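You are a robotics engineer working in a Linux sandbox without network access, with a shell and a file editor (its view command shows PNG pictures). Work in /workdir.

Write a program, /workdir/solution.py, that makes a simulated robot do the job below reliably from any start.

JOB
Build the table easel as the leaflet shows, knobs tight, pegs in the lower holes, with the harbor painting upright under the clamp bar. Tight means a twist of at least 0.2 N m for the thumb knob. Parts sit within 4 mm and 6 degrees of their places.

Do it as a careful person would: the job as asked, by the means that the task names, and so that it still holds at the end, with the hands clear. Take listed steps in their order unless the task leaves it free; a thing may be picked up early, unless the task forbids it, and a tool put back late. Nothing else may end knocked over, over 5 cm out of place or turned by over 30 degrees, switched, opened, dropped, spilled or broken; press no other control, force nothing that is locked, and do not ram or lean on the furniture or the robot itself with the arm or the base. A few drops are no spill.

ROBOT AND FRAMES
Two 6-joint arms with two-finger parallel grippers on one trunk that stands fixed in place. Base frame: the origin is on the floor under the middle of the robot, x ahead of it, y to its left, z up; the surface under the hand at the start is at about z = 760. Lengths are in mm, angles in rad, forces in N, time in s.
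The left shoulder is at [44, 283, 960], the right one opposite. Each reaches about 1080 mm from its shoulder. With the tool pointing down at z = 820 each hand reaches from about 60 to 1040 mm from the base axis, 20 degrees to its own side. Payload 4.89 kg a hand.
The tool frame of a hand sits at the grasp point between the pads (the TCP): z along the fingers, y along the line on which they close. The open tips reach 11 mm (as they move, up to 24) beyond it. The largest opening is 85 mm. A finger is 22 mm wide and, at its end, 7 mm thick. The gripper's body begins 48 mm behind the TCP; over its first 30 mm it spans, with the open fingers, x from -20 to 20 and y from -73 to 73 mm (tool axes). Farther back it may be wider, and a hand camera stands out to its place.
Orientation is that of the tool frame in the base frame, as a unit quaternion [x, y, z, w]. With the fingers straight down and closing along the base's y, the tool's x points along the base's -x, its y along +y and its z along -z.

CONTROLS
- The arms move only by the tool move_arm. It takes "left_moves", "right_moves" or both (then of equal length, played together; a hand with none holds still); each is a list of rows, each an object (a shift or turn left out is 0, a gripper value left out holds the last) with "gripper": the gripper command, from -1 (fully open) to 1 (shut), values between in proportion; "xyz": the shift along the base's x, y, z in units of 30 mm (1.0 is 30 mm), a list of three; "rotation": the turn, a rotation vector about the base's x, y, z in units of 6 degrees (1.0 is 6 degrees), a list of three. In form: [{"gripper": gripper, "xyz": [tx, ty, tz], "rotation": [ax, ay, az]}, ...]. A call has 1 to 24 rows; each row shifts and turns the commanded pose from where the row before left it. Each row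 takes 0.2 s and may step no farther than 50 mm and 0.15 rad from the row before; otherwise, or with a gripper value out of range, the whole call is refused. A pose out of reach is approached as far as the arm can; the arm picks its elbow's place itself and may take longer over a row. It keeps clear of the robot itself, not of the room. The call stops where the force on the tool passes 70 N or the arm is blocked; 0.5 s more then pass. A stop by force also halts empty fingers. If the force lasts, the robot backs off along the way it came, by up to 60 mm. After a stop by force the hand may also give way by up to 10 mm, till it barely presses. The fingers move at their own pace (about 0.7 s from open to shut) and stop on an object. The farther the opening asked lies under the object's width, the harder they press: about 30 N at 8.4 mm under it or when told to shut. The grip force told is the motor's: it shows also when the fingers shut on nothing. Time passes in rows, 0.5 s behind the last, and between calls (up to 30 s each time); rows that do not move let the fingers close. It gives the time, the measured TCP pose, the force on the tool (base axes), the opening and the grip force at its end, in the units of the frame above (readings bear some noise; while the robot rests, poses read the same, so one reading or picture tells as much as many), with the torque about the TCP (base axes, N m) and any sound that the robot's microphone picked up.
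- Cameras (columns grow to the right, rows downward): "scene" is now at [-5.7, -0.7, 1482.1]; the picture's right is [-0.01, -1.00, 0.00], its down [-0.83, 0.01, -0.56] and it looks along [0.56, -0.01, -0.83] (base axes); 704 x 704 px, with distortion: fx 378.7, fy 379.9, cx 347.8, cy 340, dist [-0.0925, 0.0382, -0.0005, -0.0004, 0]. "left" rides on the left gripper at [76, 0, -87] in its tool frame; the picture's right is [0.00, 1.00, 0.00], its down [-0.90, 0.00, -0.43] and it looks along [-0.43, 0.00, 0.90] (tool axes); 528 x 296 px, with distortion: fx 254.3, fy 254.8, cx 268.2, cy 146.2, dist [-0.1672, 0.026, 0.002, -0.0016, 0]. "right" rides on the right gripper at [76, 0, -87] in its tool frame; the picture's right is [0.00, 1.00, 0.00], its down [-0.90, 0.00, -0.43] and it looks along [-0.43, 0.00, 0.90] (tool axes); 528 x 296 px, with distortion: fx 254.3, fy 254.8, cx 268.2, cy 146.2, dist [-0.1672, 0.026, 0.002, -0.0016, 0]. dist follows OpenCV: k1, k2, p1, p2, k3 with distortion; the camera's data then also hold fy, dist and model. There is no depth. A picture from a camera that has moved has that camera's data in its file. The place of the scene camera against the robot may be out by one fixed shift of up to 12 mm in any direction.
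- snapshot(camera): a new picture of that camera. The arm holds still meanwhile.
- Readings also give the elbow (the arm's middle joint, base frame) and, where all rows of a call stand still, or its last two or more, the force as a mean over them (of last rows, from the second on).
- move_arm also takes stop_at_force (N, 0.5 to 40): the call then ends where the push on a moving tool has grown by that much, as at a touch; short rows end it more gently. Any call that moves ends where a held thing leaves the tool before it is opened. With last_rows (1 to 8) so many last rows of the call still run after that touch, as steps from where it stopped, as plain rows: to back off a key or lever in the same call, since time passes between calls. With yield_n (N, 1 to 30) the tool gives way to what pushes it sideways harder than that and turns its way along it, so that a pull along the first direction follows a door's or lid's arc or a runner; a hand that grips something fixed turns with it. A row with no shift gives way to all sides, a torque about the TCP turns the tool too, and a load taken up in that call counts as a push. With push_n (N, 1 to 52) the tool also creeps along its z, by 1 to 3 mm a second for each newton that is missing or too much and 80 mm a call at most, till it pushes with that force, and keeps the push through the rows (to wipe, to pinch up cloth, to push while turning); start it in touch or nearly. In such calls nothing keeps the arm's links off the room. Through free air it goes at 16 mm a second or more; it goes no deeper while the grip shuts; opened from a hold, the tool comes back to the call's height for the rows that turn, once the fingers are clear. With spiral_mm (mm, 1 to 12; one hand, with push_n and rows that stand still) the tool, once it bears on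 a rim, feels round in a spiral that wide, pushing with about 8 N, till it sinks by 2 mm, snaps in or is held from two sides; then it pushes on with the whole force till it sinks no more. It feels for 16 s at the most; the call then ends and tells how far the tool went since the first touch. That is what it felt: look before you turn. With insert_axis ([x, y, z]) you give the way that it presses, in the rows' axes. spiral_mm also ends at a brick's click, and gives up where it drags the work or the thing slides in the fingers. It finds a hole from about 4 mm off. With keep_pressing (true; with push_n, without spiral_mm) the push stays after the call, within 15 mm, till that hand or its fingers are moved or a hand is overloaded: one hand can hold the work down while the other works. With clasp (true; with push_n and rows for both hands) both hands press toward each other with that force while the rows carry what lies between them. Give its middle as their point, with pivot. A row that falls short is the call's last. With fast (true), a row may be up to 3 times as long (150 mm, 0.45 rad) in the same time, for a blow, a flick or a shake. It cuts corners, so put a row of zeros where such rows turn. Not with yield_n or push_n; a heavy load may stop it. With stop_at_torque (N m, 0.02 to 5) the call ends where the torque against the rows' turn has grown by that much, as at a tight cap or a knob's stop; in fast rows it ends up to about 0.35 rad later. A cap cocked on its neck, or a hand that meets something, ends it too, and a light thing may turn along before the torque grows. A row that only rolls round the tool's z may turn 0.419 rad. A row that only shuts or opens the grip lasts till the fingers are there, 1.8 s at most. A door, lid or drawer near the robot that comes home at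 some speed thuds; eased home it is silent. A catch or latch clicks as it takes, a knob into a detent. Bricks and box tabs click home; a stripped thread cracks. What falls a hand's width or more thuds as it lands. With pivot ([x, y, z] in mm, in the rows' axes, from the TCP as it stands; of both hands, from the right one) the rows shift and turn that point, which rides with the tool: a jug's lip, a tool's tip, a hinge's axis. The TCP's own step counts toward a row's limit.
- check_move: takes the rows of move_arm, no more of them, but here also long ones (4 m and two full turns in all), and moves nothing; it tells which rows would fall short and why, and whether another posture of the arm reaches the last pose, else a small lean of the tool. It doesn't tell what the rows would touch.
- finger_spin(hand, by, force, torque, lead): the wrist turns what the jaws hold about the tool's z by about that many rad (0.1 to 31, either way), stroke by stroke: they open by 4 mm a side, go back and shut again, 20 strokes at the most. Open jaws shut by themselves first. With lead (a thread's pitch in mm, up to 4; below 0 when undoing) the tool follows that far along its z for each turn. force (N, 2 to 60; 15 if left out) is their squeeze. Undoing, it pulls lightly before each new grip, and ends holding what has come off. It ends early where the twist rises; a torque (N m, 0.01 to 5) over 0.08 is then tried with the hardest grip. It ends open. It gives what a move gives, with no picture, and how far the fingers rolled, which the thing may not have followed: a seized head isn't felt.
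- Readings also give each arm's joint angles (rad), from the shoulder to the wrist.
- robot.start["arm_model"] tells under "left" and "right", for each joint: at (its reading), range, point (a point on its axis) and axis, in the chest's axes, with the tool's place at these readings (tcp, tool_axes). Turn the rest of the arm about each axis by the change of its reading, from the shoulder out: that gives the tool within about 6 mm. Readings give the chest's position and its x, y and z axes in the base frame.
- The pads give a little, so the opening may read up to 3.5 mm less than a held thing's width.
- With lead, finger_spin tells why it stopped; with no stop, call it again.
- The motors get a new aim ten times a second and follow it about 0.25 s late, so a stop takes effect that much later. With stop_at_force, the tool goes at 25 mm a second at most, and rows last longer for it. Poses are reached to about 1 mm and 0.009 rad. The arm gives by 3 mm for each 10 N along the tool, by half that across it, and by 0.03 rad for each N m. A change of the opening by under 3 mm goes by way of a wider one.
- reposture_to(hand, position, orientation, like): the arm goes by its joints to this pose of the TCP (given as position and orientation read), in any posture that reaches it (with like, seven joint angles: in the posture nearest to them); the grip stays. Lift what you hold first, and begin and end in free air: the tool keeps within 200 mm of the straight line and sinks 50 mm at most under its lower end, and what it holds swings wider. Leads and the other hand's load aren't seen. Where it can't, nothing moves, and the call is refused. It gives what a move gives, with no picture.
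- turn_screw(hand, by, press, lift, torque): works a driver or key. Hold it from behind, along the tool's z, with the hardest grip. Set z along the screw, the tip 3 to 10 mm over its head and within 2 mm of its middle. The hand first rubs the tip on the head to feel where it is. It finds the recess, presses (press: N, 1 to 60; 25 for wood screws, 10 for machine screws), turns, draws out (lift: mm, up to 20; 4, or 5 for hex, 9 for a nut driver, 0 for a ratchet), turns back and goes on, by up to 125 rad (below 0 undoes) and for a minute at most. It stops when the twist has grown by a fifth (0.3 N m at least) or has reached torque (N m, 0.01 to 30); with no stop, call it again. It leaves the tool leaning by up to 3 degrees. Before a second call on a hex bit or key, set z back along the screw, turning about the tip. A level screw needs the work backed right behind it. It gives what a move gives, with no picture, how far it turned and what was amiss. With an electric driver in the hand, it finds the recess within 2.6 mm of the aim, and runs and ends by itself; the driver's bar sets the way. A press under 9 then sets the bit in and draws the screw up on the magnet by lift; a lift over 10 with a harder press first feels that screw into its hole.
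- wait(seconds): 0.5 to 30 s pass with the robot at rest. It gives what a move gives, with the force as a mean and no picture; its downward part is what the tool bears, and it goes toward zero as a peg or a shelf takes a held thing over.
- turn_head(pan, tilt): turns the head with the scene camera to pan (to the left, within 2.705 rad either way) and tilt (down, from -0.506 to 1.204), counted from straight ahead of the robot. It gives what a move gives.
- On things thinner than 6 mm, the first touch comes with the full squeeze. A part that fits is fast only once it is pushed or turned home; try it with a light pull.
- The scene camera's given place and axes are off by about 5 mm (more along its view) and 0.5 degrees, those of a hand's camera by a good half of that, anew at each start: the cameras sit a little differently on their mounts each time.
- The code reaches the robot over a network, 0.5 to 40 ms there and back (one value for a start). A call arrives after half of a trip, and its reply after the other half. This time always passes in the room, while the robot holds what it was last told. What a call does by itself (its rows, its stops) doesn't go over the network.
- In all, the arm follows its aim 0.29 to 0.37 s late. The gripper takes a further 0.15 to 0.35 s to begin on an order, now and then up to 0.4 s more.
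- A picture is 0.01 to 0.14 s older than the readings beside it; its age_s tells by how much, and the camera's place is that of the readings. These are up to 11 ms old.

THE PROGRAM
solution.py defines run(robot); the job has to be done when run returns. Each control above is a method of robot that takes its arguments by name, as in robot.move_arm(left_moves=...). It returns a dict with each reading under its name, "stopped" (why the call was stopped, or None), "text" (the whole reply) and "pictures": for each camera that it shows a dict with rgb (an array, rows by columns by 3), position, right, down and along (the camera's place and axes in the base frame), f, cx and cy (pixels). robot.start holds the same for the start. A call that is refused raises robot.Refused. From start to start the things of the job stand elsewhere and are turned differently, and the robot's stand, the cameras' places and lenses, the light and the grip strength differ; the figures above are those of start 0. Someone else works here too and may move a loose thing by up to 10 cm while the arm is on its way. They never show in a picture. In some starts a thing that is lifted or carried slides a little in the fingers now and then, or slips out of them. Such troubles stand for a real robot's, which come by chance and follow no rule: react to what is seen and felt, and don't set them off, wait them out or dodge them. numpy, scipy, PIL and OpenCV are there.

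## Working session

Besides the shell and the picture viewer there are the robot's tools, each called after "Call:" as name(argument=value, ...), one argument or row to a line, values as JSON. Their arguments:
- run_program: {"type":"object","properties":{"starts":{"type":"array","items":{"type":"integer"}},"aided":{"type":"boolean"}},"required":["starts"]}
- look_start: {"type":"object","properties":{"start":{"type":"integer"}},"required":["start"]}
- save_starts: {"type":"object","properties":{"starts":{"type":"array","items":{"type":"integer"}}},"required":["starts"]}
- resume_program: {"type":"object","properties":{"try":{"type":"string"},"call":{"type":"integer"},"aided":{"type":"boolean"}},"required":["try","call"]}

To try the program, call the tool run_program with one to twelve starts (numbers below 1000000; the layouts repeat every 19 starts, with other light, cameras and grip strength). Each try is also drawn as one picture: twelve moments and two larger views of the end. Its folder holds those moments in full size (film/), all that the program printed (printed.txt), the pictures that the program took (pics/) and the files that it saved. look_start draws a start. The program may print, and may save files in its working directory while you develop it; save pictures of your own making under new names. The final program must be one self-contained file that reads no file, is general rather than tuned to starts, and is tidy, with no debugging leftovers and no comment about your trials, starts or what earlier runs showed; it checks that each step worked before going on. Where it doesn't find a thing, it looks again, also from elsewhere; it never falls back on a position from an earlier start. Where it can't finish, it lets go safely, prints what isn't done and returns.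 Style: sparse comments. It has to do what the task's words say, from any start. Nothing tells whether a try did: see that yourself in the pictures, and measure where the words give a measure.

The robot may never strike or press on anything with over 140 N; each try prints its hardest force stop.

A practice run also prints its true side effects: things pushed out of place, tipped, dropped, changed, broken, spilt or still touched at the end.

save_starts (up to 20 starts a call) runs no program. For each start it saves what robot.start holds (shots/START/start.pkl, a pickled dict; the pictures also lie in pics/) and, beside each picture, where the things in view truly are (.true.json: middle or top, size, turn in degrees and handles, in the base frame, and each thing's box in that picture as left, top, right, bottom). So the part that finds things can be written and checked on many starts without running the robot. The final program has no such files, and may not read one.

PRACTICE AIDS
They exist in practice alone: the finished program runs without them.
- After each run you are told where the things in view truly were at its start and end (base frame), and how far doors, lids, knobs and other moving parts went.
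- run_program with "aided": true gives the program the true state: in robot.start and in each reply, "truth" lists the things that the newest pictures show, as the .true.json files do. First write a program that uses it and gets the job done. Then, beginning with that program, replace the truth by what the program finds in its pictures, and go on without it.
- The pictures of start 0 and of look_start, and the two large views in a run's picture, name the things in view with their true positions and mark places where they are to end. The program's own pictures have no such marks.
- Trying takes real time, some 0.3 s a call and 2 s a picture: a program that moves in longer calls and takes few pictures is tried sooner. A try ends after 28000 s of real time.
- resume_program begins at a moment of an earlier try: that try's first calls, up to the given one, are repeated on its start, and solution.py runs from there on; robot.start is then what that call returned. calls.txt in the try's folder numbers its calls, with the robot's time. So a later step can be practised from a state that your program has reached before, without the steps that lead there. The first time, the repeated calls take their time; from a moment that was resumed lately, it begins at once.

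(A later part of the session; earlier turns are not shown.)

```bash
cd /workdir; cat dev/build.py; cat dev/x_dev.py
```

```text
import sys,glob,base64
src=''.join(open(f).read() for f in sorted(glob.glob('/workdir/dev/p[0-9]_*.py')))
state='None'
args=[a for a in sys.argv[1:] if not a.endswith('.py')]
if args:
    state='pickle.loads(base64.b64decode(%r))'%base64.b64encode(open('/workdir/runs/%s/state_%04d.pkl'%(args[0],int(args[1])),'rb').read())
extra=''.join(open(a).read() for a in sys.argv[1:] if a.endswith('.py'))
open('/workdir/solution.py','w').write(src+extra+open('/workdir/dev/x_dev.py').read()+'\nTAIL = 0\nSTATE = '+state+'\n')


import pickle, base64, time, traceback
np.set_printoptions(precision=2, suppress=True, linewidth=200)
COUNT = [0]
NOW = [0]
def log(*a):
    out = []
    for i, x in enumerate(a):
        if isinstance(x, Fit):
            D = inv(a[i + 1]) @ x.T
            draw(x, a[0])
            out.append("sup %.2f weak %.2f len %d d=%s r=%s" % (x.support, x.weakest, x.length, D[:3, 3].round(1), np.degrees(rotvec(D[:3, :3])).round(1)))
        elif isinstance(x, np.ndarray) and x.shape == (4, 4):
            if i == 0 or not isinstance(a[i - 1], Fit):
                out.append("%s r=%s" % (x[:3, 3].round(1), np.degrees(rotvec(x[:3, :3])).round(1)))
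        elif isinstance(x, tuple):
            out.append(str(np.array(x)))
        elif isinstance(x, (float, np.floating)):
            out.append("%.2f" % x)
        else:
            out.append(str(x))
    print("[%d %ds]" % (COUNT[0], NOW[0]), *out, flush=True)
_Fit_init = Fit.__init__
def _init(self, part, start, views, *a, **k):
    self.part, self.views, self.args = part, views, (start, a, k)
    _Fit_init(self, part, start, views, *a, **k)
Fit.__init__ = _init
DRAW, CELL = [True], [None]
def draw(fit, name):
    if not DRAW[0]:
        return
    P = CELL[0].parts
    if fit.part in P:
        pickle.dump(dict(part=P.index(fit.part), T=fit.T, args=fit.args, sums=[v.rgb.sum() for v in fit.views], views=[(v.given, vars(v.camera), vars(v.blockers), {P.index(p): vars(b) for p, b in v.things.items() if p in P}) for v in fit.views]),
                    open("fit_%04d_%s_%d.pkl" % (COUNT[0], name.replace(" ", ""), P.index(fit.part)), "wb"))
    ims = []
    for v in fit.views[:4]:
        im = np.clip(255 * (v.rgb / 255.) ** 0.8 * 1.15, 0, 255).astype(np.uint8)
        im = cv2.resize(im, None, fx=2, fy=2, interpolation=cv2.INTER_CUBIC)
        e = edge_evidence(fit.part, fit.T, v, 2.5)
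        if e is not None:
            uv = (v.project(apply(fit.T, e[0])) + .5) * 2 - .5
            m = (e[4] * np.exp(-.5 * (e[3] / np.maximum(1, .6 / e[2])[:, None]) ** 2)).max(1)
            for p, k, r in zip(uv, m, e[5]):
                cv2.circle(im, tuple(int(t) for t in np.round(p * 16)), 20, ((0, 255, 0) if r else (0, 255, 255)) if k > .4 else ((255, 0, 255) if r else (0, 0, 255)), -1, cv2.LINE_AA, 4)
        ims.append(im[::-1, ::-1])
    if ims and len({i.shape for i in ims}) == 1:
        ims += [ims[0] * 0] * (len(ims) == 3)
        im = np.hstack(ims) if len(ims) < 3 else np.vstack([np.hstack(ims[:2]), np.hstack(ims[2:])])
        cv2.imwrite("fit_%04d_%s_%d.jpg" % (COUNT[0], name.replace(" ", ""), P.index(fit.part) if fit.part in P else 99), im[:, :, ::-1], [cv2.IMWRITE_JPEG_QUALITY, 80])
_call = Cell.call
def call(self, name, **k):
    COUNT[0] += 1
    CELL[0] = self
    r = _call(self, name, **k)
    NOW[0] = r.get("time", NOW[0])
    if NOW[0] > LIMIT:
        raise RuntimeError("dev time limit")
    if r["stopped"] and "as much as was asked" not in r["stopped"] and name != "finger_spin":
        log("STOP", name, r["stopped"])
    if "heard" in r["text"] or "sound" in r["text"]:
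        log("SOUND", [l for l in r["text"].split("\n") if "heard" in l or "sound" in l])
    return r
Cell.call = call
def checkpoint(cell, name):
    cell.call("wait", seconds=0.5)
    P = cell.parts
    state = dict(count=COUNT[0], reading={k: v for k, v in cell.reading.items() if k.startswith(("left_", "right_", "chest"))}, parts=[(p.T, p.placed, [P.index(c) for c in p.carried]) for p in P], leaflet=cell.leaflet.T,
                 fixtures=vars(cell.fixtures), model=cell.robot.start["arm_model"],
                 arms={n: (vars(a.camera), P.index(a.held) if a.held else None, a.grip, a.held_width) for n, a in cell.arms.items()})
    pickle.dump(state, open("state_%04d.pkl" % COUNT[0], "wb"))
    log("== checkpoint", name)
def restore(cell):
    if not STATE:
        return False
    s, P = STATE, cell.parts
    COUNT[0] = s["count"]
    for p, (T, placed, carried) in zip(P, s["parts"]):
        p.T, p.placed, p.carried = T, placed, [P[i] for i in carried]
    cell.leaflet.T, cell.fixtures, cell.unknown = s["leaflet"], Boxes(**s["fixtures"]), Boxes()
    F = cell.fixtures
    cell.boards = [pose(c - 4 * Z, R) for c, R, h in zip(F.centres, F.rotations, F.halves) if h[0] > 100]
    for n, (cam, held, grip, width) in s["arms"].items():
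        a = cell.arms[n]
        vars(a.camera).update(cam)
        a.held, a.grip, a.held_width = None if held is None else P[held], grip, width
    return True
_measure = measure
SKIP = [True]
def measure(cell, joint):
    skip, SKIP[0] = SKIP[0] and any(a.held for a in cell.arms.values()), False
    if not skip:
        _measure(cell, joint)
_free_hands = free_hands
def free_hands(cell, **k):
    checkpoint(cell, "trouble")
    _free_hands(cell, **k)
_mount = mount
GO_ON = False
LIMIT = 3900
def mount(cell, joint):
    try:
        _mount(cell, joint)
    except Trouble as e:
        if not GO_ON:
            raise
        log("GAVE UP", e)
_run = run
def run(robot):
    if STATE:
        robot.start["arm_model"] = STATE["model"]
    try:
        _run(robot)
    except Exception:
        print("\n".join(l for l in traceback.format_exc().split("\n") if "~~" not in l and "^^" not in l)[-900:])
    log("cpu", time.process_time())
    open("done.txt", "w").write("x")
    print(".\n" * TAIL)
```

```bash
cd /workdir; cat dev/p1_geom.py dev/p2_kin.py dev/p3_view.py
```

```text
"""Builds the table easel: finds the parts with the hand cameras and joins them in the leaflet's order."""
import collections
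import functools
import itertools

import cv2
import numpy as np
from scipy.optimize import least_squares
from scipy.spatial.transform import Rotation

X, Y, Z = np.eye(3)
DOWN = np.diag([-1.0, 1.0, -1.0])
CAMERA_AT = np.array([76.0, 0.0, -87.0])
CAMERA_PITCH = 25.53
TABLE = 760.0


class Trouble(Exception):
    """A step could not be finished."""


# ---------------------------------------------------------------- geometry

def vec(*values):
    return np.array(values, float)


def unit(v):
    return np.asarray(v, float) / np.linalg.norm(v)


def turn(axis, degrees):
    return Rotation.from_rotvec(unit(axis) * np.radians(degrees)).as_matrix()


def rotvec(rotation):
    return Rotation.from_matrix(rotation).as_rotvec()


def angle_of(rotation):
    return np.degrees(np.linalg.norm(rotvec(rotation)))


def angle_between(a, b):
    return np.degrees(np.arccos(np.clip(unit(a) @ unit(b), -1, 1)))


def wrap(degrees):
    return (degrees + 180.0) % 360.0 - 180.0


def pose(position=(0, 0, 0), rotation=None):
    T = np.eye(4)
    T[:3, 3] = position
    if rotation is not None:
        T[:3, :3] = rotation
    return T


def rigid(T):
    return pose(T[:3, 3], Rotation.from_matrix(T[:3, :3]).as_matrix())


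def inv(T):
    return pose(-T[:3, :3].T @ T[:3, 3], T[:3, :3].T)


def apply(T, points):
    return np.asarray(points, float) @ T[:3, :3].T + T[:3, 3]


def shifted(T, shift):
    return pose(T[:3, 3] + shift, T[:3, :3])


def small(step):
    return pose(step[:3], Rotation.from_rotvec(step[3:6]).as_matrix())


def axes(y, z):
    z = unit(z)
    y = unit(y - z * (y @ z))
    return np.column_stack([np.cross(y, z), y, z])


def heading(v):
    return np.degrees(np.arctan2(v[1], v[0]))


def gap(A, B):
    return np.linalg.norm(A[:3, 3] - B[:3, 3]), angle_of(A[:3, :3].T @ B[:3, :3])


_c, _s = np.cos(np.radians(CAMERA_PITCH)), np.sin(np.radians(CAMERA_PITCH))
MOUNT = pose(CAMERA_AT, np.column_stack([Y, [-_c, 0, -_s], [-_s, 0, _c]]))


class Boxes:
    """A set of oriented boxes, used both as solids and as things that block the view."""

    def __init__(self, centres=(), rotations=(), halves=()):
        self.centres = np.reshape(centres, (-1, 3)).astype(float)
        self.rotations = np.reshape(rotations, (-1, 3, 3)).astype(float)
        self.halves = np.reshape(halves, (-1, 3)).astype(float)

    def __len__(self):
        return len(self.centres)

    def __add__(self, other):
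        return Boxes(np.vstack([self.centres, other.centres]), np.vstack([self.rotations, other.rotations]),
                     np.vstack([self.halves, other.halves]))

    def at(self, T):
        return Boxes(apply(T, self.centres), T[:3, :3] @ self.rotations, self.halves)

    def grown(self, by):
        return Boxes(self.centres, self.rotations, self.halves + by)

    def corners(self):
        signs = np.array(list(itertools.product((-1, 1), repeat=3)))
        return (self.centres[:, None] + (signs * self.halves[:, None]) @ self.rotations.swapaxes(1, 2)).reshape(-1, 3)

    def local(self, points):
        return (points[None] - self.centres[:, None]) @ self.rotations

    def contains(self, points):
        return (np.abs(self.local(points)) < self.halves[:, None]).all(2).any(0)

    def hides(self, eye, points):
        if not len(self) or not len(points):
            return np.zeros(len(points), bool)
        start = self.local(eye[None])
        ray = self.local(points) - start
        ray[np.abs(ray) < 1e-9] = 1e-9
        a, b = (-self.halves[:, None] - start) / ray, (self.halves[:, None] - start) / ray
        enter, leave = np.minimum(a, b).max(2), np.maximum(a, b).min(2)
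        return ((enter < leave) & (enter < 1) & (leave > 0)).any(0)

    def distance(self, other, far=40.0):
        """The widest gap along any separating axis for the closest pair; negative when they overlap."""
        if not len(self) or not len(other):
            return far
        outside = np.maximum(np.abs(other.local(self.centres)) - other.halves[:, None], 0)
        j, i = np.nonzero(np.linalg.norm(outside, axis=2) - np.linalg.norm(self.halves, axis=1) < far)
        if not len(i):
            return far
        A, B = self.rotations[i].swapaxes(1, 2), other.rotations[j].swapaxes(1, 2)
        lines = np.concatenate([A, B, np.cross(A[:, :, None], B[:, None]).reshape(-1, 9, 3)], 1)
        lengths = np.linalg.norm(lines, axis=2)
        spans = np.abs(lines @ (other.centres[j] - self.centres[i])[:, :, None])
        spans -= np.abs(lines @ self.rotations[i]) @ self.halves[i][:, :, None]
        spans -= np.abs(lines @ other.rotations[j]) @ other.halves[j][:, :, None]
        gaps = np.where(lengths > 0.01, spans[:, :, 0] / np.maximum(lengths, 0.01), -np.inf)
        return min(far, gaps.max(1).min())


def box(x, y, z, frame=None):
    spans = np.array([x, y, z], float)
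    result = Boxes(spans.mean(1), np.eye(3), np.abs(spans[:, 1] - spans[:, 0]) / 2)
    return result if frame is None else result.at(frame)


def beam(start, end, across, half_across, half_other):
    start, end = np.asarray(start, float), np.asarray(end, float)
    return Boxes((start + end) / 2, axes(across, end - start),
                 [half_other, half_across, np.linalg.norm(end - start) / 2])


def tube(start, end, radius):
    across = np.eye(3)[np.abs(np.subtract(end, start)).argmin()]
    return beam(start, end, across, radius, 0.66 * radius) + beam(start, end, across, 0.66 * radius, radius)


# ---------------------------------------------------------------- kinematics

def spin(axis, angle):
    K = np.array([[0, -axis[2], axis[1]], [axis[2], 0, -axis[0]], [-axis[1], axis[0], 0]])
    return np.eye(3) + np.sin(angle) * K + (1 - np.cos(angle)) * K @ K


def cross(a, b):
    return vec(a[1] * b[2] - a[2] * b[1], a[2] * b[0] - a[0] * b[2], a[0] * b[1] - a[1] * b[0])


def signed_angle(a, b, axis):
    return np.arctan2(cross(a, b) @ axis, a @ b - (a @ axis) * (b @ axis))


class Chain:
    """One arm: a vertical joint, three parallel joints and two more in the wrist."""

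    MOVING = [0, 1, 3, 4, 5, 6]

    def __init__(self, model, chest):
        self.at = np.array(model["at"])[self.MOVING]
        self.limits = np.array(model["range"])[self.MOVING]
        self.points = np.array(model["point"])[self.MOVING] + chest
        self.axes = np.array([unit(a) for a in np.array(model["axis"])[self.MOVING]])
        tool_axes = Rotation.from_matrix(np.array(model["tool_axes"]).T).as_matrix()
        self.tool = pose(np.array(model["tcp"]) + chest, tool_axes)
        p, w = self.points, self.axes
        self.wrist = p[5] + w[5] * ((p[4] - p[5]) @ w[5])

    def links(self, q):
        frames, T = [], np.eye(4)
        for w, p, angle in zip(self.axes, self.points, q - self.at):
            R = spin(w, angle)
            T = T @ pose(p - R @ p, R)
            frames.append(T)
        return frames

    def forward(self, q):
        return self.links(q)[-1] @ self.tool

    def solve(self, tool):
        """Joint angles in the arm's starting posture, or None."""
        p, w = self.points, self.axes
        n = w[1]
        G = tool @ inv(self.tool)
        wrist = apply(G, self.wrist) - p[0]
        offset, radius = n @ (self.wrist - p[0]), np.hypot(wrist[0], wrist[1])
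        if radius < abs(offset) + 60:
            return None
        side = np.sign(cross(self.wrist - p[0], n)[2])
        facing = np.arctan2(wrist[1], wrist[0]) + side * np.arccos(offset / radius)
        d1 = (facing - np.arctan2(n[1], n[0])) * np.sign(w[0, 2])
        R1 = spin(w[0], d1)
        wrist, R = R1.T @ wrist + p[0], R1.T @ G[:3, :3]
        roll_axis = R @ w[5]
        bend_axis = cross(n, roll_axis) * np.sign(cross(n, w[5]) @ w[4])
        if np.linalg.norm(bend_axis) < 1e-3:
            return None
        pitch = signed_angle(w[4], bend_axis, n)
        R234 = spin(n, pitch)
        upper, fore, span = (v - n * (v @ n) for v in (
            p[2] - p[1], p[4] - p[2], wrist - R234 @ (self.wrist - p[4]) - p[1]))
        cosine = (span @ span - upper @ upper - fore @ fore) / (2 * np.linalg.norm(upper) * np.linalg.norm(fore))
        if abs(cosine) > 1:
            return None
        bent = signed_angle(upper, fore, n)
        d3 = np.sign(bent) * np.arccos(cosine) - bent
        d2 = signed_angle(upper + spin(n, d3) @ fore, span, n)
        d5 = signed_angle(w[5], R234.T @ roll_axis, w[4])
        d6 = signed_angle(w[4], spin(w[4], d5).T @ R234.T @ R @ w[4], w[5])
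        q = self.at + vec(d1, d2, d3 * np.sign(w[2] @ n), (pitch - d2 - d3) * np.sign(w[3] @ n), d5, d6)
        middle = self.limits.mean(1)
        return middle + (q - middle + np.pi) % (2 * np.pi) - np.pi

    def margin(self, q):
        """How far, in rad, the posture is from a joint's end, a straight elbow or a straight wrist."""
        if q is None:
            return -1.0
        ends = np.minimum(q - self.limits[:, 0], self.limits[:, 1] - q)
        return min(ends.min(), q[2] - 0.15, abs(np.sin(q[4])) - 0.15)

    def solids(self):
        """The links' boxes at the starting posture, each with the index of the joint that carries it."""
        p, w = self.points, self.axes
        inward = unit(p[4] - p[3])
        elbow = p[2] + inward * ((p[1] - p[2]) @ inward)
        onward, down = unit(self.wrist - p[4]), self.tool[:3, 2]
        return [(1, tube(p[1], elbow, 60) + tube(elbow + 65 * inward, p[2] - 50 * inward, 62)),
                (2, tube(p[2], p[3], 46) + tube(p[3] - 62 * inward, p[3] + 75 * inward, 44)),
                (3, tube(p[4] - 62 * onward, p[4] + 55 * onward, 44) + tube(p[4] - 60 * inward, p[4], 42)),
                (4, tube(self.wrist - 62 * down, self.wrist + 60 * down, 43) + tube(p[4], self.wrist, 42))]


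def tip_reach(width):
    return np.sqrt(57.15 ** 2 - (width / 2 - 5) ** 2) - 32.6


@functools.lru_cache(maxsize=None)
def pads(width):
    half, tip = width / 2, tip_reach(width)
    pad = box((-11, 11), (half, half + 7.5), (tip - 37, tip))
    pad += box((-11, 11), (half + 7, half + 12.5), (tip - 40, tip - 6))
    return pad + pad.at(pose(rotation=turn(Z, 180)))


@functools.lru_cache(maxsize=None)
def linkage(width):
    half, tip = width / 2, tip_reach(width)
    knee = vec(0, np.interp(width, [0, 42, 85], [58, 62, 62]), np.interp(width, [0, 42, 85], [-63, -76, -88]))
    side = box((-19, 19), (half, half + 15), (tip - 52, tip - 37))
    side += box((-14, 14), (half + 10, half + 30), (tip - 57, tip - 43))
    side += beam((0, half + 24, tip - 50), knee, X, 14, 7) + beam((0, half + 7.5, tip - 44), (0, 13, -76), X, 20, 6)
    side += beam(knee, (0, 30, -80), X, 8, 8)
    return side + side.at(pose(rotation=turn(Z, 180))) + box((-20, 20), (-40, 40), (-100, -48))


HOUSING = (tube((0, 0, -100), (0, 0, -185), 38) + box((-56, -28), (-16, 16), (-120, -80))
           + box((-15, 15), (-13, 13), (-26, 0), MOUNT) + beam((38, 0, -122), (76, 0, -104), Y, 8, 6))


@functools.lru_cache(maxsize=None)
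def hand_solid(width):
    return pads(width) + linkage(width) + HOUSING


# ---------------------------------------------------------------- pictures

class Camera:
    """What has been learnt about one camera: its mounting error and the colour of the tablecloth in it."""

    def __init__(self):
        self.correction = np.eye(4)
        self.cloth = vec(0.0, -0.17)


class View:
    """A picture, with the robot's solids and the known things that stood in it when it was taken."""

    def __init__(self, picture, camera, blockers, things):
        self.camera, self.blockers, self.things = camera, blockers, things
        self.rgb = np.asarray(picture["rgb"], np.float32)
        rotation = np.column_stack([picture["right"], picture["down"], picture["along"]])
        self.given = pose(picture["position"], Rotation.from_matrix(rotation).as_matrix())
        self.K = np.array([[picture["f"], 0, picture["cx"]], [0, picture.get("fy", picture["f"]), picture["cy"]], Z])
        self.dist = np.asarray(picture.get("dist", np.zeros(5)), float)
        self.size = np.array(self.rgb.shape[1::-1])
        self.maps = {}

    @property
    def T(self):
        return self.given @ self.camera.correction

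    @property
    def eye(self):
        return self.T[:3, 3]

    def project(self, points):
        q = apply(inv(self.T), points)
        depth = np.maximum(q[..., 2], 1e-3)
        x, y = q[..., 0] / depth, q[..., 1] / depth
        r2 = np.minimum(x * x + y * y, 3.0)
        k1, k2, p1, p2, k3 = self.dist
        radial = 1 + r2 * (k1 + r2 * (k2 + r2 * k3))
        u = x * radial + 2 * p1 * x * y + p2 * (r2 + 2 * x * x)
        v = y * radial + 2 * p2 * x * y + p1 * (r2 + 2 * y * y)
        uv = np.stack([u * self.K[0, 0] + self.K[0, 2], v * self.K[1, 1] + self.K[1, 2]], -1)
        return np.where(q[..., 2:] > 10, uv, -1000.0)

    def rays(self, uv):
        flat = cv2.undistortPointsIter(np.asarray(uv, float).reshape(-1, 1, 2), self.K, self.dist, None, None,
                                       (cv2.TERM_CRITERIA_COUNT, 30, 0))
        return np.column_stack([flat.reshape(-1, 2), np.ones(len(flat))])

    def on_level(self, rays, height, T=None):
        T = self.T if T is None else T
        rays = rays @ T[:3, :3].T
        return T[:3, 3] + rays * ((height - T[2, 3]) / rays[:, 2:])

    def inside(self, uv, border=3):
        return ((uv > border) & (uv < self.size - 1 - border)).all(-1)

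    def sample(self, image, uv):
        return cv2.remap(image, np.asarray(uv, np.float32), None, cv2.INTER_LINEAR)

    def unblocked(self):
        """1 where the robot does not hide the table."""
        if "unblocked" not in self.maps:
            uv = np.stack(np.meshgrid(np.arange(2, self.size[0], 4), np.arange(2, self.size[1], 4)), -1)
            far = apply(self.T, self.rays(uv) * 2000)
            hidden = np.concatenate([self.blockers.hides(self.eye, chunk) for chunk in np.array_split(far, 16)])
            free = cv2.resize((~hidden).reshape(uv.shape[:2]).astype(np.float32), tuple(self.size), interpolation=0)
            self.maps["unblocked"] = cv2.erode(free, np.ones((7, 7)), borderValue=0)
        return self.maps["unblocked"]

    def others(self, part, colour=None):
        return sum((solid for thing, solid in self.things.items()
                    if thing is not part and colour in (None, thing.shape.colour)), Boxes())

    def clear_of(self, things, height=0.0):
        """0 where what these boxes have over the height is seen, else 1."""
        mask = np.ones(self.size[::-1], np.float32)
        lattice = np.array(list(itertools.product(np.linspace(-1, 1, 4), repeat=3)))
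        for centre, rotation, halves in zip(things.centres, things.rotations, things.halves + 1.8):
            points = centre + (lattice * halves) @ rotation.T
            uv = self.project(points)
            uv = uv[self.inside(uv, -150) & (points[:, 2] > height)]
            if len(uv) > 2:
                cv2.fillConvexPoly(mask, cv2.convexHull(uv.round().astype(np.int32)), 0)
        return mask

    def uncovered(self, part):
        """1 where neither the robot nor another known thing of the part's colour is seen."""
        return self.unblocked() * self.clear_of(self.others(part, part.shape.colour))

    def tones(self):
        """Redness and blueness as log ratios to green, and log brightness against the light things nearby."""
        if "tones" not in self.maps:
            logs = np.log(cv2.GaussianBlur(self.rgb, (0, 0), 0.7) + 4)
            red, green, blue = logs.transpose(2, 0, 1)
            light = cv2.dilate(cv2.medianBlur(self.rgb[..., 1].astype(np.uint8), 9), np.ones((41, 41)))
            level = np.log(cv2.blur(np.minimum(light, np.percentile(light, 70)).astype(np.float32), (41, 41)) + 4)
            self.maps["tones"] = red - green, blue - green, green - level
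        return self.maps["tones"]

    def likeness(self, colour):
        key = (colour, *self.camera.cloth)
        if key not in self.maps:
            red, blue, light = self.tones()
            self.maps[key] = COLOURS[colour](red - self.camera.cloth[0], blue - self.camera.cloth[1],
                                             light).astype(np.float32)
        return self.maps[key]


def ramp(value, low, high):
    return np.clip((value - low) / (high - low), 0, 1)


COLOURS = {
    "wood": lambda r, b, v: (ramp(r + 0.37 * b, 0.03, 0.07) * ramp(r + 0.37 * b, 0.22, 0.17) * ramp(b, -0.03, -0.10)
                             * ramp(b - 0.25 * v, -0.48, -0.36) * ramp(v, -2.0, -1.6)),
    "walnut": lambda r, b, v: (ramp(r + 0.37 * b, 0.11, 0.15) * ramp(r + 0.37 * b, 0.40, 0.30) * ramp(r, 0.03, 0.10)
                               * ramp(v - 0.8 * b, -0.05, -0.3)),
    "card": lambda r, b, v: ramp(np.hypot(r, 0.6 * (b - 0.03)), 0.16, 0.1) * ramp(v, -1.1, -0.7),
    "black": lambda r, b, v: ramp(r, 0.14, 0.06) * ramp(r, -0.2, -0.13) * ramp(b, -0.06, 0.03) * ramp(v, -0.45, -0.75),
    "dark": lambda r, b, v: ramp(r, 0.34, 0.26) * ramp(r, -0.2, -0.13) * ramp(v - 2 * np.minimum(b - 0.05, 0), -0.45, -0.75),
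    "grey": lambda r, b, v: ramp(np.hypot(r + 0.06, b - 0.13), 0.1, 0.05) * ramp(v, -1.1, -0.8),
    "white": lambda r, b, v: ramp(np.hypot(r, b - 0.06), 0.16, 0.1) * ramp(v, -0.5, -0.25),
    "paint": lambda r, b, v: np.maximum(ramp(r, -0.1, -0.18) * ramp(v, -0.9, -0.6), ramp(b, 0.17, 0.24)),
    "print": lambda r, b, v: ramp(r, 0.35, 0.5),
    "any": lambda r, b, v: np.ones_like(r),
}


def level_grid(x, y, z, step):
    xs, ys = np.meshgrid(np.arange(*x, step), np.arange(*y, step), indexing="ij")
    return np.stack([xs, ys, np.full_like(xs, z, float)], -1)


def learn_cloth(views):
    """Takes the white between the tablecloth's red letters as the camera's colour reference."""
    samples = []
    for view in views:
        red, blue, light = view.tones()
        letters = view.likeness("print") * view.unblocked()
        between = (cv2.blur(letters, (25, 25)) > 0.08) & (cv2.dilate(letters, np.ones((5, 5))) < 0.05) & (light > -0.08)
        samples.append(np.column_stack([red[between], blue[between]]))
    samples = np.vstack(samples)
    if len(samples) > 300:
        views[0].camera.cloth = vec(np.percentile(samples[:, 0], 35), np.percentile(samples[:, 1], 60))


def cloth_marks(view):
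    cloth = (cv2.blur(view.likeness("white"), (21, 21)) > 0.3) & (cv2.blur(view.likeness("print"), (61, 61)) > 0.01)
    corners = cv2.goodFeaturesToTrack(view.rgb[..., 1], 70, 0.05, 13, mask=cloth.astype(np.uint8), blockSize=9)
    marks = view.on_level(view.rays(corners), TABLE) if corners is not None else np.zeros((0, 3))
    return marks[np.linalg.norm(marks - view.eye, axis=1) < 430]


def peak(scores):
    """Where a table of correlations has a clear top, counted from its middle; else None."""
    a, b = np.unravel_index(scores.argmax(), scores.shape)
    if scores[a, b] < 0.85 or not (0 < a < len(scores) - 1 and 0 < b < len(scores) - 1):
        return None
    q = scores[a - 1:a + 2, b - 1:b + 2].astype(float)
    mixed = (q[2, 2] + q[0, 0] - q[0, 2] - q[2, 0]) / 4
    curvature = np.array([[q[2, 1] + q[0, 1] - 2 * q[1, 1], mixed], [mixed, q[1, 2] + q[1, 0] - 2 * q[1, 1]]])
    if np.linalg.eigvalsh(curvature)[1] > -0.012:
        return None
    return vec(a, b) - len(scores) // 2 - np.linalg.solve(curvature, vec(q[2, 1] - q[0, 1], q[1, 2] - q[1, 0]) / 2)


def shared_marks(first, second, marks, search):
    """The rays along which two views see the same bits of print."""
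    patch = level_grid((-11 - search, 12 + search), (-11 - search, 12 + search), 0, 1.0)
    here, there = [], []
    for mark in marks[second.inside(second.project(marks), 12) & (np.linalg.norm(marks - second.eye, axis=1) < 430)]:
        spots = first.project(mark + patch[search:-search, search:-search]), second.project(mark + patch)
        if min(view.sample(view.unblocked(), uv).min() for view, uv in zip((first, second), spots)) < 1:
            continue
        a, b = (cv2.GaussianBlur(view.sample(view.rgb[..., 1], uv), (0, 0), 0.8)
                for view, uv in zip((first, second), spots))
        offset = peak(cv2.matchTemplate(b, a, cv2.TM_CCOEFF_NORMED))
        if offset is not None:
            here.append(mark)
            there.append(mark + vec(*offset, 0))
    if len(here) >= 3:
        return first, first.rays(first.project(here)), second, second.rays(second.project(there))
    return None


def calibrate(views):
    """Finds the camera's mounting error that makes all views agree on the tablecloth; tells whether they do."""
    doubt, found = np.r_[2.5, 2.5, 5.0, np.radians([0.3] * 3), 1.0], np.zeros(7)
    for search, tolerance in ((10, 1.0), (4, 0.3)):
        marks = {view: cloth_marks(view) for view in views}
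        pairs = [shared_marks(a, b, marks[a], search) for a, b in itertools.permutations(views, 2)]
        pairs = [pair for pair in pairs if pair]
        if len(pairs) < 4:
            return False

        def misses(error):
            D, height = small(error), TABLE + error[6]
            return np.concatenate([(a.on_level(u, height, a.given @ D) - b.on_level(v, height, b.given @ D))[:, :2]
                                   * min(1.0, np.sqrt(12 / len(u))) for a, u, b, v in pairs]).ravel()

        def costs(error):
            miss = misses(error) / tolerance
            return np.r_[0.5 * np.sign(miss) * np.sqrt(np.log1p(miss ** 2)), error / doubt]

        found = least_squares(costs, found, x_scale=doubt).x
        views[0].camera.correction = small(found)
    return np.median(np.abs(misses(found))) < 0.5
```

```bash
cd /workdir; cat dev/p4_shape.py
```

```text
# ---------------------------------------------------------------- shapes of the parts

CORNER, ROUND, RIM, LINE, BORDER = range(5)
POST_X, POST_LENGTH, PEG_HOLE, STUD_X = 45.0, 240.0, 66.0, 105.0
BASE_HEIGHT, STUD_HEIGHT, FLANGE, SOCKET_DEPTH = 20.0, 19.0, 12.0, 36.0
LEDGE_AT, PAINTING_AT, CLAMP_AT, TOP_DEPTH = 73.5, 89.0, 191.0, 14.0
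SCOOP_BITE, SCOOP_OPENING = 6.0, 16.0
MOUTH = pose((0, 6.6, 52.0), turn(X, -12))
HALF_TURN, FACE_DOWN = pose(rotation=turn(Z, 180)), pose(4 * Z, turn(X, 180))
Grasp = collections.namedtuple("Grasp", "T width cost scoop opening", defaults=[0.0, None, 14.0])


class Shape:
    """A part as boxes, with points along the edges that show in a picture and points on its faces."""

    def __init__(self, colour, spacing=5.0, filling=None, proof=0.42, slop=0.6):
        self.colour, self.spacing, self.filling, self.proof, self.slop = colour, spacing, filling or colour, proof, slop
        self.solid, self.opaque = Boxes(), Boxes()
        self.records, self.grasps = [], []

    def edge(self, a, b, first, second, kind=CORNER, widths=(99, 99), colour=None, frame=np.eye(4), spacing=None):
        a, b = np.asarray(a, float), np.asarray(b, float)
        length = np.linalg.norm(b - a)
        count = max(1, round(length / (spacing or self.spacing)))
        R = frame[:3, :3]
        for s in (np.arange(count) + 0.5) / count:
            self.records.append([*apply(frame, a + (b - a) * s), *R @ unit(b - a), *R @ first, *R @ second, *widths,
                                 length / count, kind, list(COLOURS).index(colour or self.colour)])

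    def block(self, x, y, z, frame=np.eye(4), along=(0, 1, 2), colour=None):
        spans, E = np.array([x, y, z], float), np.eye(3)
        self.solid += box(x, y, z, frame)
        self.opaque += box(x, y, z, frame).grown(-0.3)
        for k in range(3):
            i, j = (k + 1) % 3, (k + 2) % 3
            for si, sj in itertools.product((0, 1), repeat=2):
                corner = spans[i, si] * E[i] + spans[j, sj] * E[j]
                if k in along:
                    self.edge(corner + spans[k, 0] * E[k], corner + spans[k, 1] * E[k], (2 * si - 1) * E[i],
                              (2 * sj - 1) * E[j], widths=np.ptp(spans, axis=1)[[j, i]], colour=colour, frame=frame,
                              spacing=min(self.spacing, np.ptp(spans[k]) / 4))

    def rod(self, frame, radius, span, caps=(0, 1), colour=None):
        """A cylinder along the frame's z."""
        self.solid += box((-radius, radius), (-radius, radius), span, frame)
        for a, b in ((0.9, 0.4), (0.68, 0.68), (0.4, 0.9)):
            self.opaque += box((-a * radius, a * radius), (-b * radius, b * radius), span, frame).grown(-0.3)
        spokes = [turn(Z, angle) @ X for angle in range(0, 390, 15)]
        for before, spoke, after in zip(spokes, spokes[1:], spokes[2:]):
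            self.edge(spoke * radius + (span[0] + 1) * Z, spoke * radius + (span[1] - 1) * Z, unit(before + spoke),
                      unit(spoke + after), ROUND, colour=colour, frame=frame, spacing=2.5)
            for end in caps:
                self.edge(spoke * radius + span[end] * Z, after * radius + span[end] * Z, (2 * end - 1) * Z,
                          unit(spoke + after), widths=(2 * radius, np.ptp(span)), colour=colour, frame=frame)

    def opening(self, frame, outline, kind=RIM):
        """A hole's outline, counter-clockwise in the frame's x and y, on a face whose normal is the frame's z."""
        points = [vec(x, y, 0) for x, y in outline]
        for a, b in zip(points, points[1:] + points[:1]):
            self.edge(a, b, Z, cross(Z, unit(b - a)), kind, frame=frame, spacing=3.0 if kind == RIM else 6.0)

    def holds(self, centres, across, towards, width, depths, tilts=(0,), cost=0.0):
        """Adds grasps: depth is how far the pads pass the centre; tilts, the best first, are about the closing line."""
        for centre, toward, depth, tilt, side in itertools.product(centres, towards, depths, tilts, (1, -1)):
            z = turn(across, tilt) @ toward
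            bite = (depth - 11 * abs(np.sin(np.radians(tilt)))) / np.cos(np.radians(tilt))
            T = pose(centre + z * (bite - tip_reach(width)), axes(side * across, z))
            lever = np.linalg.norm(centre - np.mean(centres, 0))
            self.grasps.append(Grasp(T, width, cost + lever / 40 + abs(tilt - tilts[0]) / 30 + (max(depths) - depth) / 3))

    def finish(self, attitudes, axis=Z, fold=1):
        """attitudes are the ways it may lie, the usual one first; it looks the same fold times about the axis."""
        self.symmetries = [pose(rotation=turn(axis, 360 * k / fold)) for k in range(fold)]
        self.grasps.sort(key=lambda grasp: grasp.cost)
        data = np.array(self.records)
        step = 0.4 * (data[:, 6:9] - data[:, 9:12])
        merged = self.opaque.grown(0.3).contains(data[:, :3] + step) | self.opaque.grown(0.3).contains(data[:, :3] - step)
        data = data[~merged | (data[:, 15] != CORNER)]
        self.points, self.tangents, self.first, self.second = np.split(data[:, :12], 4, axis=1)
        self.widths, self.lengths, self.kinds, self.colours = data[:, 12:14], *data[:, 14:].T
        corners = self.solid.corners()
        self.low, self.high = corners.min(0), corners.max(0)
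        self.middle, self.size = (self.low + self.high) / 2, (self.high - self.low).max()
        self.attitudes = attitudes
        return self


def rectangle(width, depth):
    return [(-width / 2, -depth / 2), (width / 2, -depth / 2), (width / 2, depth / 2), (-width / 2, depth / 2)]


def circle(radius, count=12):
    return [(radius * np.cos(a), radius * np.sin(a)) for a in np.arange(count) * 2 * np.pi / count]


def facing(position, normal):
    return pose(position, axes(np.roll(np.abs(normal), 2), normal))


def rolled(rolls, headings=(0, 180), first=np.eye(3)):
    return [turn(Z, yaw) @ turn(X, roll) @ first for roll in rolls for yaw in headings]


def mortises(shape, frame, size):
    for side in (-1, 1):
        shape.opening(frame @ pose((side * POST_X, 0, 0)), rectangle(*size))


def along_x(places, y, z):
    return [vec(x, y, z) for x in places]


def make_base():
    shape = Shape("wood", 7)
    shape.block((-130, 130), (-85, 85), (-BASE_HEIGHT, 0))
    for side in (-1, 1):
        shape.rod(pose((side * STUD_X, 0, 0)), 2.9, (0, STUD_HEIGHT), caps=(1,), colour="any")
    arc = [(90 + 11.3 * np.cos(a), 11.3 * np.sin(a)) for a in np.linspace(-np.pi / 2, np.pi / 2, 7)]
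    shape.opening(pose((0, -58, 0)), arc + [(-x, -y) for x, y in arc], LINE)
    shape.holds([apply(MOUTH, -12 * Z)], MOUTH[:3, 1], [-MOUTH[:3, 2]], 30, [18])
    return shape.finish(rolled([0]))


def make_rail():
    shape = Shape("wood")
    shape.block((-124, 124), (-20, 20), (0, FLANGE))
    shape.block((-66, 66), (-15, 15), (-43, 0), MOUTH)
    mortises(shape, MOUTH, (23.0, 15.0))
    for side in (-1, 1):
        shape.opening(pose((side * STUD_X, 0, FLANGE)), circle(3.4))
    shape.holds(apply(MOUTH, along_x((0, -20, 20), 0, -12)), MOUTH[:3, 1], [-MOUTH[:3, 2]], 30, [14], (0, -20, 20))
    shape.holds(along_x((-85, 85), 0, 6), Z, [Y, -Y], 12, [6], cost=2)
    shape.holds(along_x((0, -80, 80), 0, 6), Y, [Z], 40, [6], (0, -25, 25), cost=2)
    return shape.finish(rolled([0, 20, -20, 90, -90]))


def make_post():
    shape = Shape("wood")
    shape.block((-11, 11), (-7, 7), (2.5, POST_LENGTH - 2.5), along=(2,))
    shape.block((-9.3, 9.3), (-5.3, 5.3), (0, POST_LENGTH), along=(0, 1))
    for height, side in itertools.product((PEG_HOLE, PEG_HOLE + 22), (-1, 1)):
        shape.opening(facing((0, 7 * side, height), Y * side), circle(4.15))
    places, tilts = [vec(0, 0, z) for z in range(60, 230, 20)], (-30, -15, 0, -45, 30)
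    shape.holds(places, X, [Y], 22, [10, 5], tilts)
    shape.holds(places, Y, [-X], 14, [9, 4], tilts, cost=1)
    shape.holds(places[1:-1], X, [Y], 22, [2, -1.5], (-15, 0), cost=2.5)
    return shape.finish(rolled(range(0, 180, 30), first=axes(-Z, X)), Z, 2)


def make_ledge():
    shape = Shape("wood")
    shape.block((-95, 95), (-29.5, 15.5), (0, 15.5))
    shape.block((-95, 95), (-29.5, -21), (14.5, 23))
    mortises(shape, pose((0, 0, 15.5)), (23.5, 15.2))
    mortises(shape, pose(rotation=turn(X, 180)), (23.5, 15.2))
    shape.holds(along_x((0, -40, 40, -78, 78), -7, 8), Y, [-Z, Z], 45, [11, 6], (0, -20, 20, -30, 30, -40, 40))
    shape.holds(along_x((0, -75, 75), -15, 11.5), Z, [Y], 23, [4], (0, -25, 25), cost=3)
    shape.holds(along_x((0, -75, 75), 3, 7.75), Z, [-Y], 15.5, [3], (0, -25, 25), cost=3)
    return shape.finish(rolled(range(0, 360, 30)))


def make_clamp():
    shape = Shape("walnut")
    shape.block((-72, 72), (-25.5, 15.3), (0, 14))
    shape.block((-72, 72), (-25.5, -18.5), (-6, 1))
    mortises(shape, pose((0, 0, 14)), (23.5, 15.2))
    mortises(shape, pose(rotation=turn(X, 180)), (23.5, 15.2))
    shape.holds(along_x((0, -12, 12, -55, 55), -5.1, 7), Y, [-Z, Z], 40.8, [9, 5, 2], (0, -15, 15, -35, 35))
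    shape.holds(along_x((0, -55, 55), -15, 4), Z, [Y, -Y], 20, [7], (0, -25, 25), cost=3)
    shape.holds(along_x((0, -62, 62), 3, 7), Z, [-Y], 14, [3], (0, -25, 25), cost=3)
    return shape.finish(rolled(range(0, 360, 30)))


def make_top():
    shape = Shape("wood")
    shape.block((-68, 68), (-14, 14), (0, 22))
    mortises(shape, pose(rotation=turn(X, 180)), (23.0, 15.0))
    shape.holds(along_x((0, -20, 20, -45, 45), 0, 11), Y, [-Z, Z], 28, [8, 3], (0, -20, 20, -35, 35, -50, 50))
    shape.holds(along_x((0, -15, 15, -50, 50), 0, 11), Z, [Y], 22, [9], (0, -25, 25), cost=2)
    return shape.finish(rolled(range(0, 360, 30), [0]), Z, 2)


def make_peg():
    shape, frame = Shape("walnut", proof=0.35), facing((0, 0, 0), Y)
    shape.rod(frame, 7.5, (-18, 0))
    shape.rod(frame, 3.85, (0, 24), caps=(1,))
    for tilt, head in ((22, -13), (15, -13), (30, -11.7), (38, -10), (45, -8)):
        shape.holds([vec(0, head, 0)], X, [-Z], 15, [5.8, 4.5], [tilt], abs(tilt - 22) / 30)
    shape.holds([vec(0, -13, 0)], X, [-Z], 15, [3.2], [15], 1.2)
    shape.holds([vec(0, 18, 0)], X, [-Z, -Y], 7.7, [5], cost=3)
    shape.holds([vec(0, -9, 0)], X, [-Z], 15, [1.5], cost=4)
    shape.holds([vec(0, -6, 0)], X, [-Z], 15, [5], (-20, -35), cost=4)
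    return shape.finish(rolled([0], first=turn(Z, 90)) + rolled([90], [0]), Y, 24)


def make_knob():
    shape = Shape("dark", filling="black", slop=1.0)
    shape.rod(np.eye(4), 13.1, (10, 21))
    shape.rod(np.eye(4), 7.1, (0, 6.5), caps=(0,))
    shape.opaque += box((-7, 7), (-7, 7), (7, 10))
    shape.opening(pose(rotation=turn(X, 180)), circle(2.9))
    shape.holds([vec(0, 0, 15)], Y, [-Z], 26, [6, 3])
    shape.holds([vec(0, 0, 15)], Y, [turn(Y, tilt) @ -Z for tilt in (30, 60, 90, 120)], 26, [5, 2], cost=4)
    shape.holds([vec(0, 0, 3)], Y, [Z], 14.6, [2.5], cost=3)
    shape.holds([vec(0, 0, -5.5)], Y, [X], 14.6, [7, 3.5], cost=3)
    attitudes = rolled([0, 180], [0]) + rolled([88, 60], range(0, 360, 45)) + rolled([25, 155], range(0, 360, 90))
    return shape.finish(attitudes, Z, 24)


def make_painting():
    shape = Shape("card", filling="paint")
    shape.block((-76, 76), (-51, 51), (0, 4))
    shape.opening(pose((0, 0, 4)), rectangle(142, 92), BORDER)
    shape.holds(along_x((0, -8, 8), 44, 2), Z, [-Y], 4, [8])
    for side in (1, -1):
        shape.holds([vec(68 * side, 32, 2)], Z, [-side * X], 4, [8], (35 * side, 50 * side, 20 * side), cost=1)
    edges = [(X, 76), (-X, 76), (Y, 51), (-Y, 51)]
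    for (out, far), along, pitch, side in itertools.product(edges, (0, -25, 25), (34, 39, 46), (1, -1)):
        edge = pose(far * out + along * np.cross(Z, out), axes(Z, -out))
        tool = pose((0, 0, SCOOP_BITE - tip_reach(4)), turn(Z, 90 - 90 * side))
        scoop = edge @ pose(rotation=turn(X, pitch)) @ shifted(tool, SCOOP_OPENING / 2 * Y)
        for side_up in (np.eye(4), FACE_DOWN):
            shape.grasps.append(Grasp(side_up @ edge @ shifted(tool, 2 * Y), 4, 1 + abs(along) / 25 + (pitch - 34) / 5,
                                      side_up @ scoop, SCOOP_OPENING - 4))
    return shape.finish(rolled([0, 180], [0]))


def make_board():
    shape = Shape("grey", 8, proof=0.3)
    shape.block((-140, 140), (-117.5, 117.5), (0, 8))
    return shape.finish(rolled([0], [0]))


def make_leaflet():
    shape = Shape("card", 10)
    slope = pose((0, 0, 6), turn(X, -27))
    shape.block((-210, 210), (0, 1), (0, 297), slope, colour="white")
    shape.opaque += box((-200, 200), (1, 30), (0, 270), slope)
    shape.solid += box((-210, 210), (135, 195), (0, 265))
    return shape.finish([np.eye(3)])


def rests(places, top=16):
    return sum((box((x - 5, x + 5), (y - half, y + half), (8, top)) for x, y, half in places), Boxes())


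BASE, RAIL, POST, LEDGE, CLAMP, TOP = make_base(), make_rail(), make_post(), make_ledge(), make_clamp(), make_top()
PEG, KNOB, PAINTING, BOARD, LEAFLET = make_peg(), make_knob(), make_painting(), make_board(), make_leaflet()
KNOB_BOARD_RESTS = (rests([(x, y, 14) for x in (-111, 16) for y in (-35, -98)] + [(97, 80, 4), (97, 20, 4)])
                    + rests([(-95, 58, 40), (-5, 58, 40)], 19))
POST_BOARD_RESTS = rests([(x, y, 14) for x in (-82, 82) for y in (-93, -39)] + [(-70, 22, 20), (70, 22, 20)])
```

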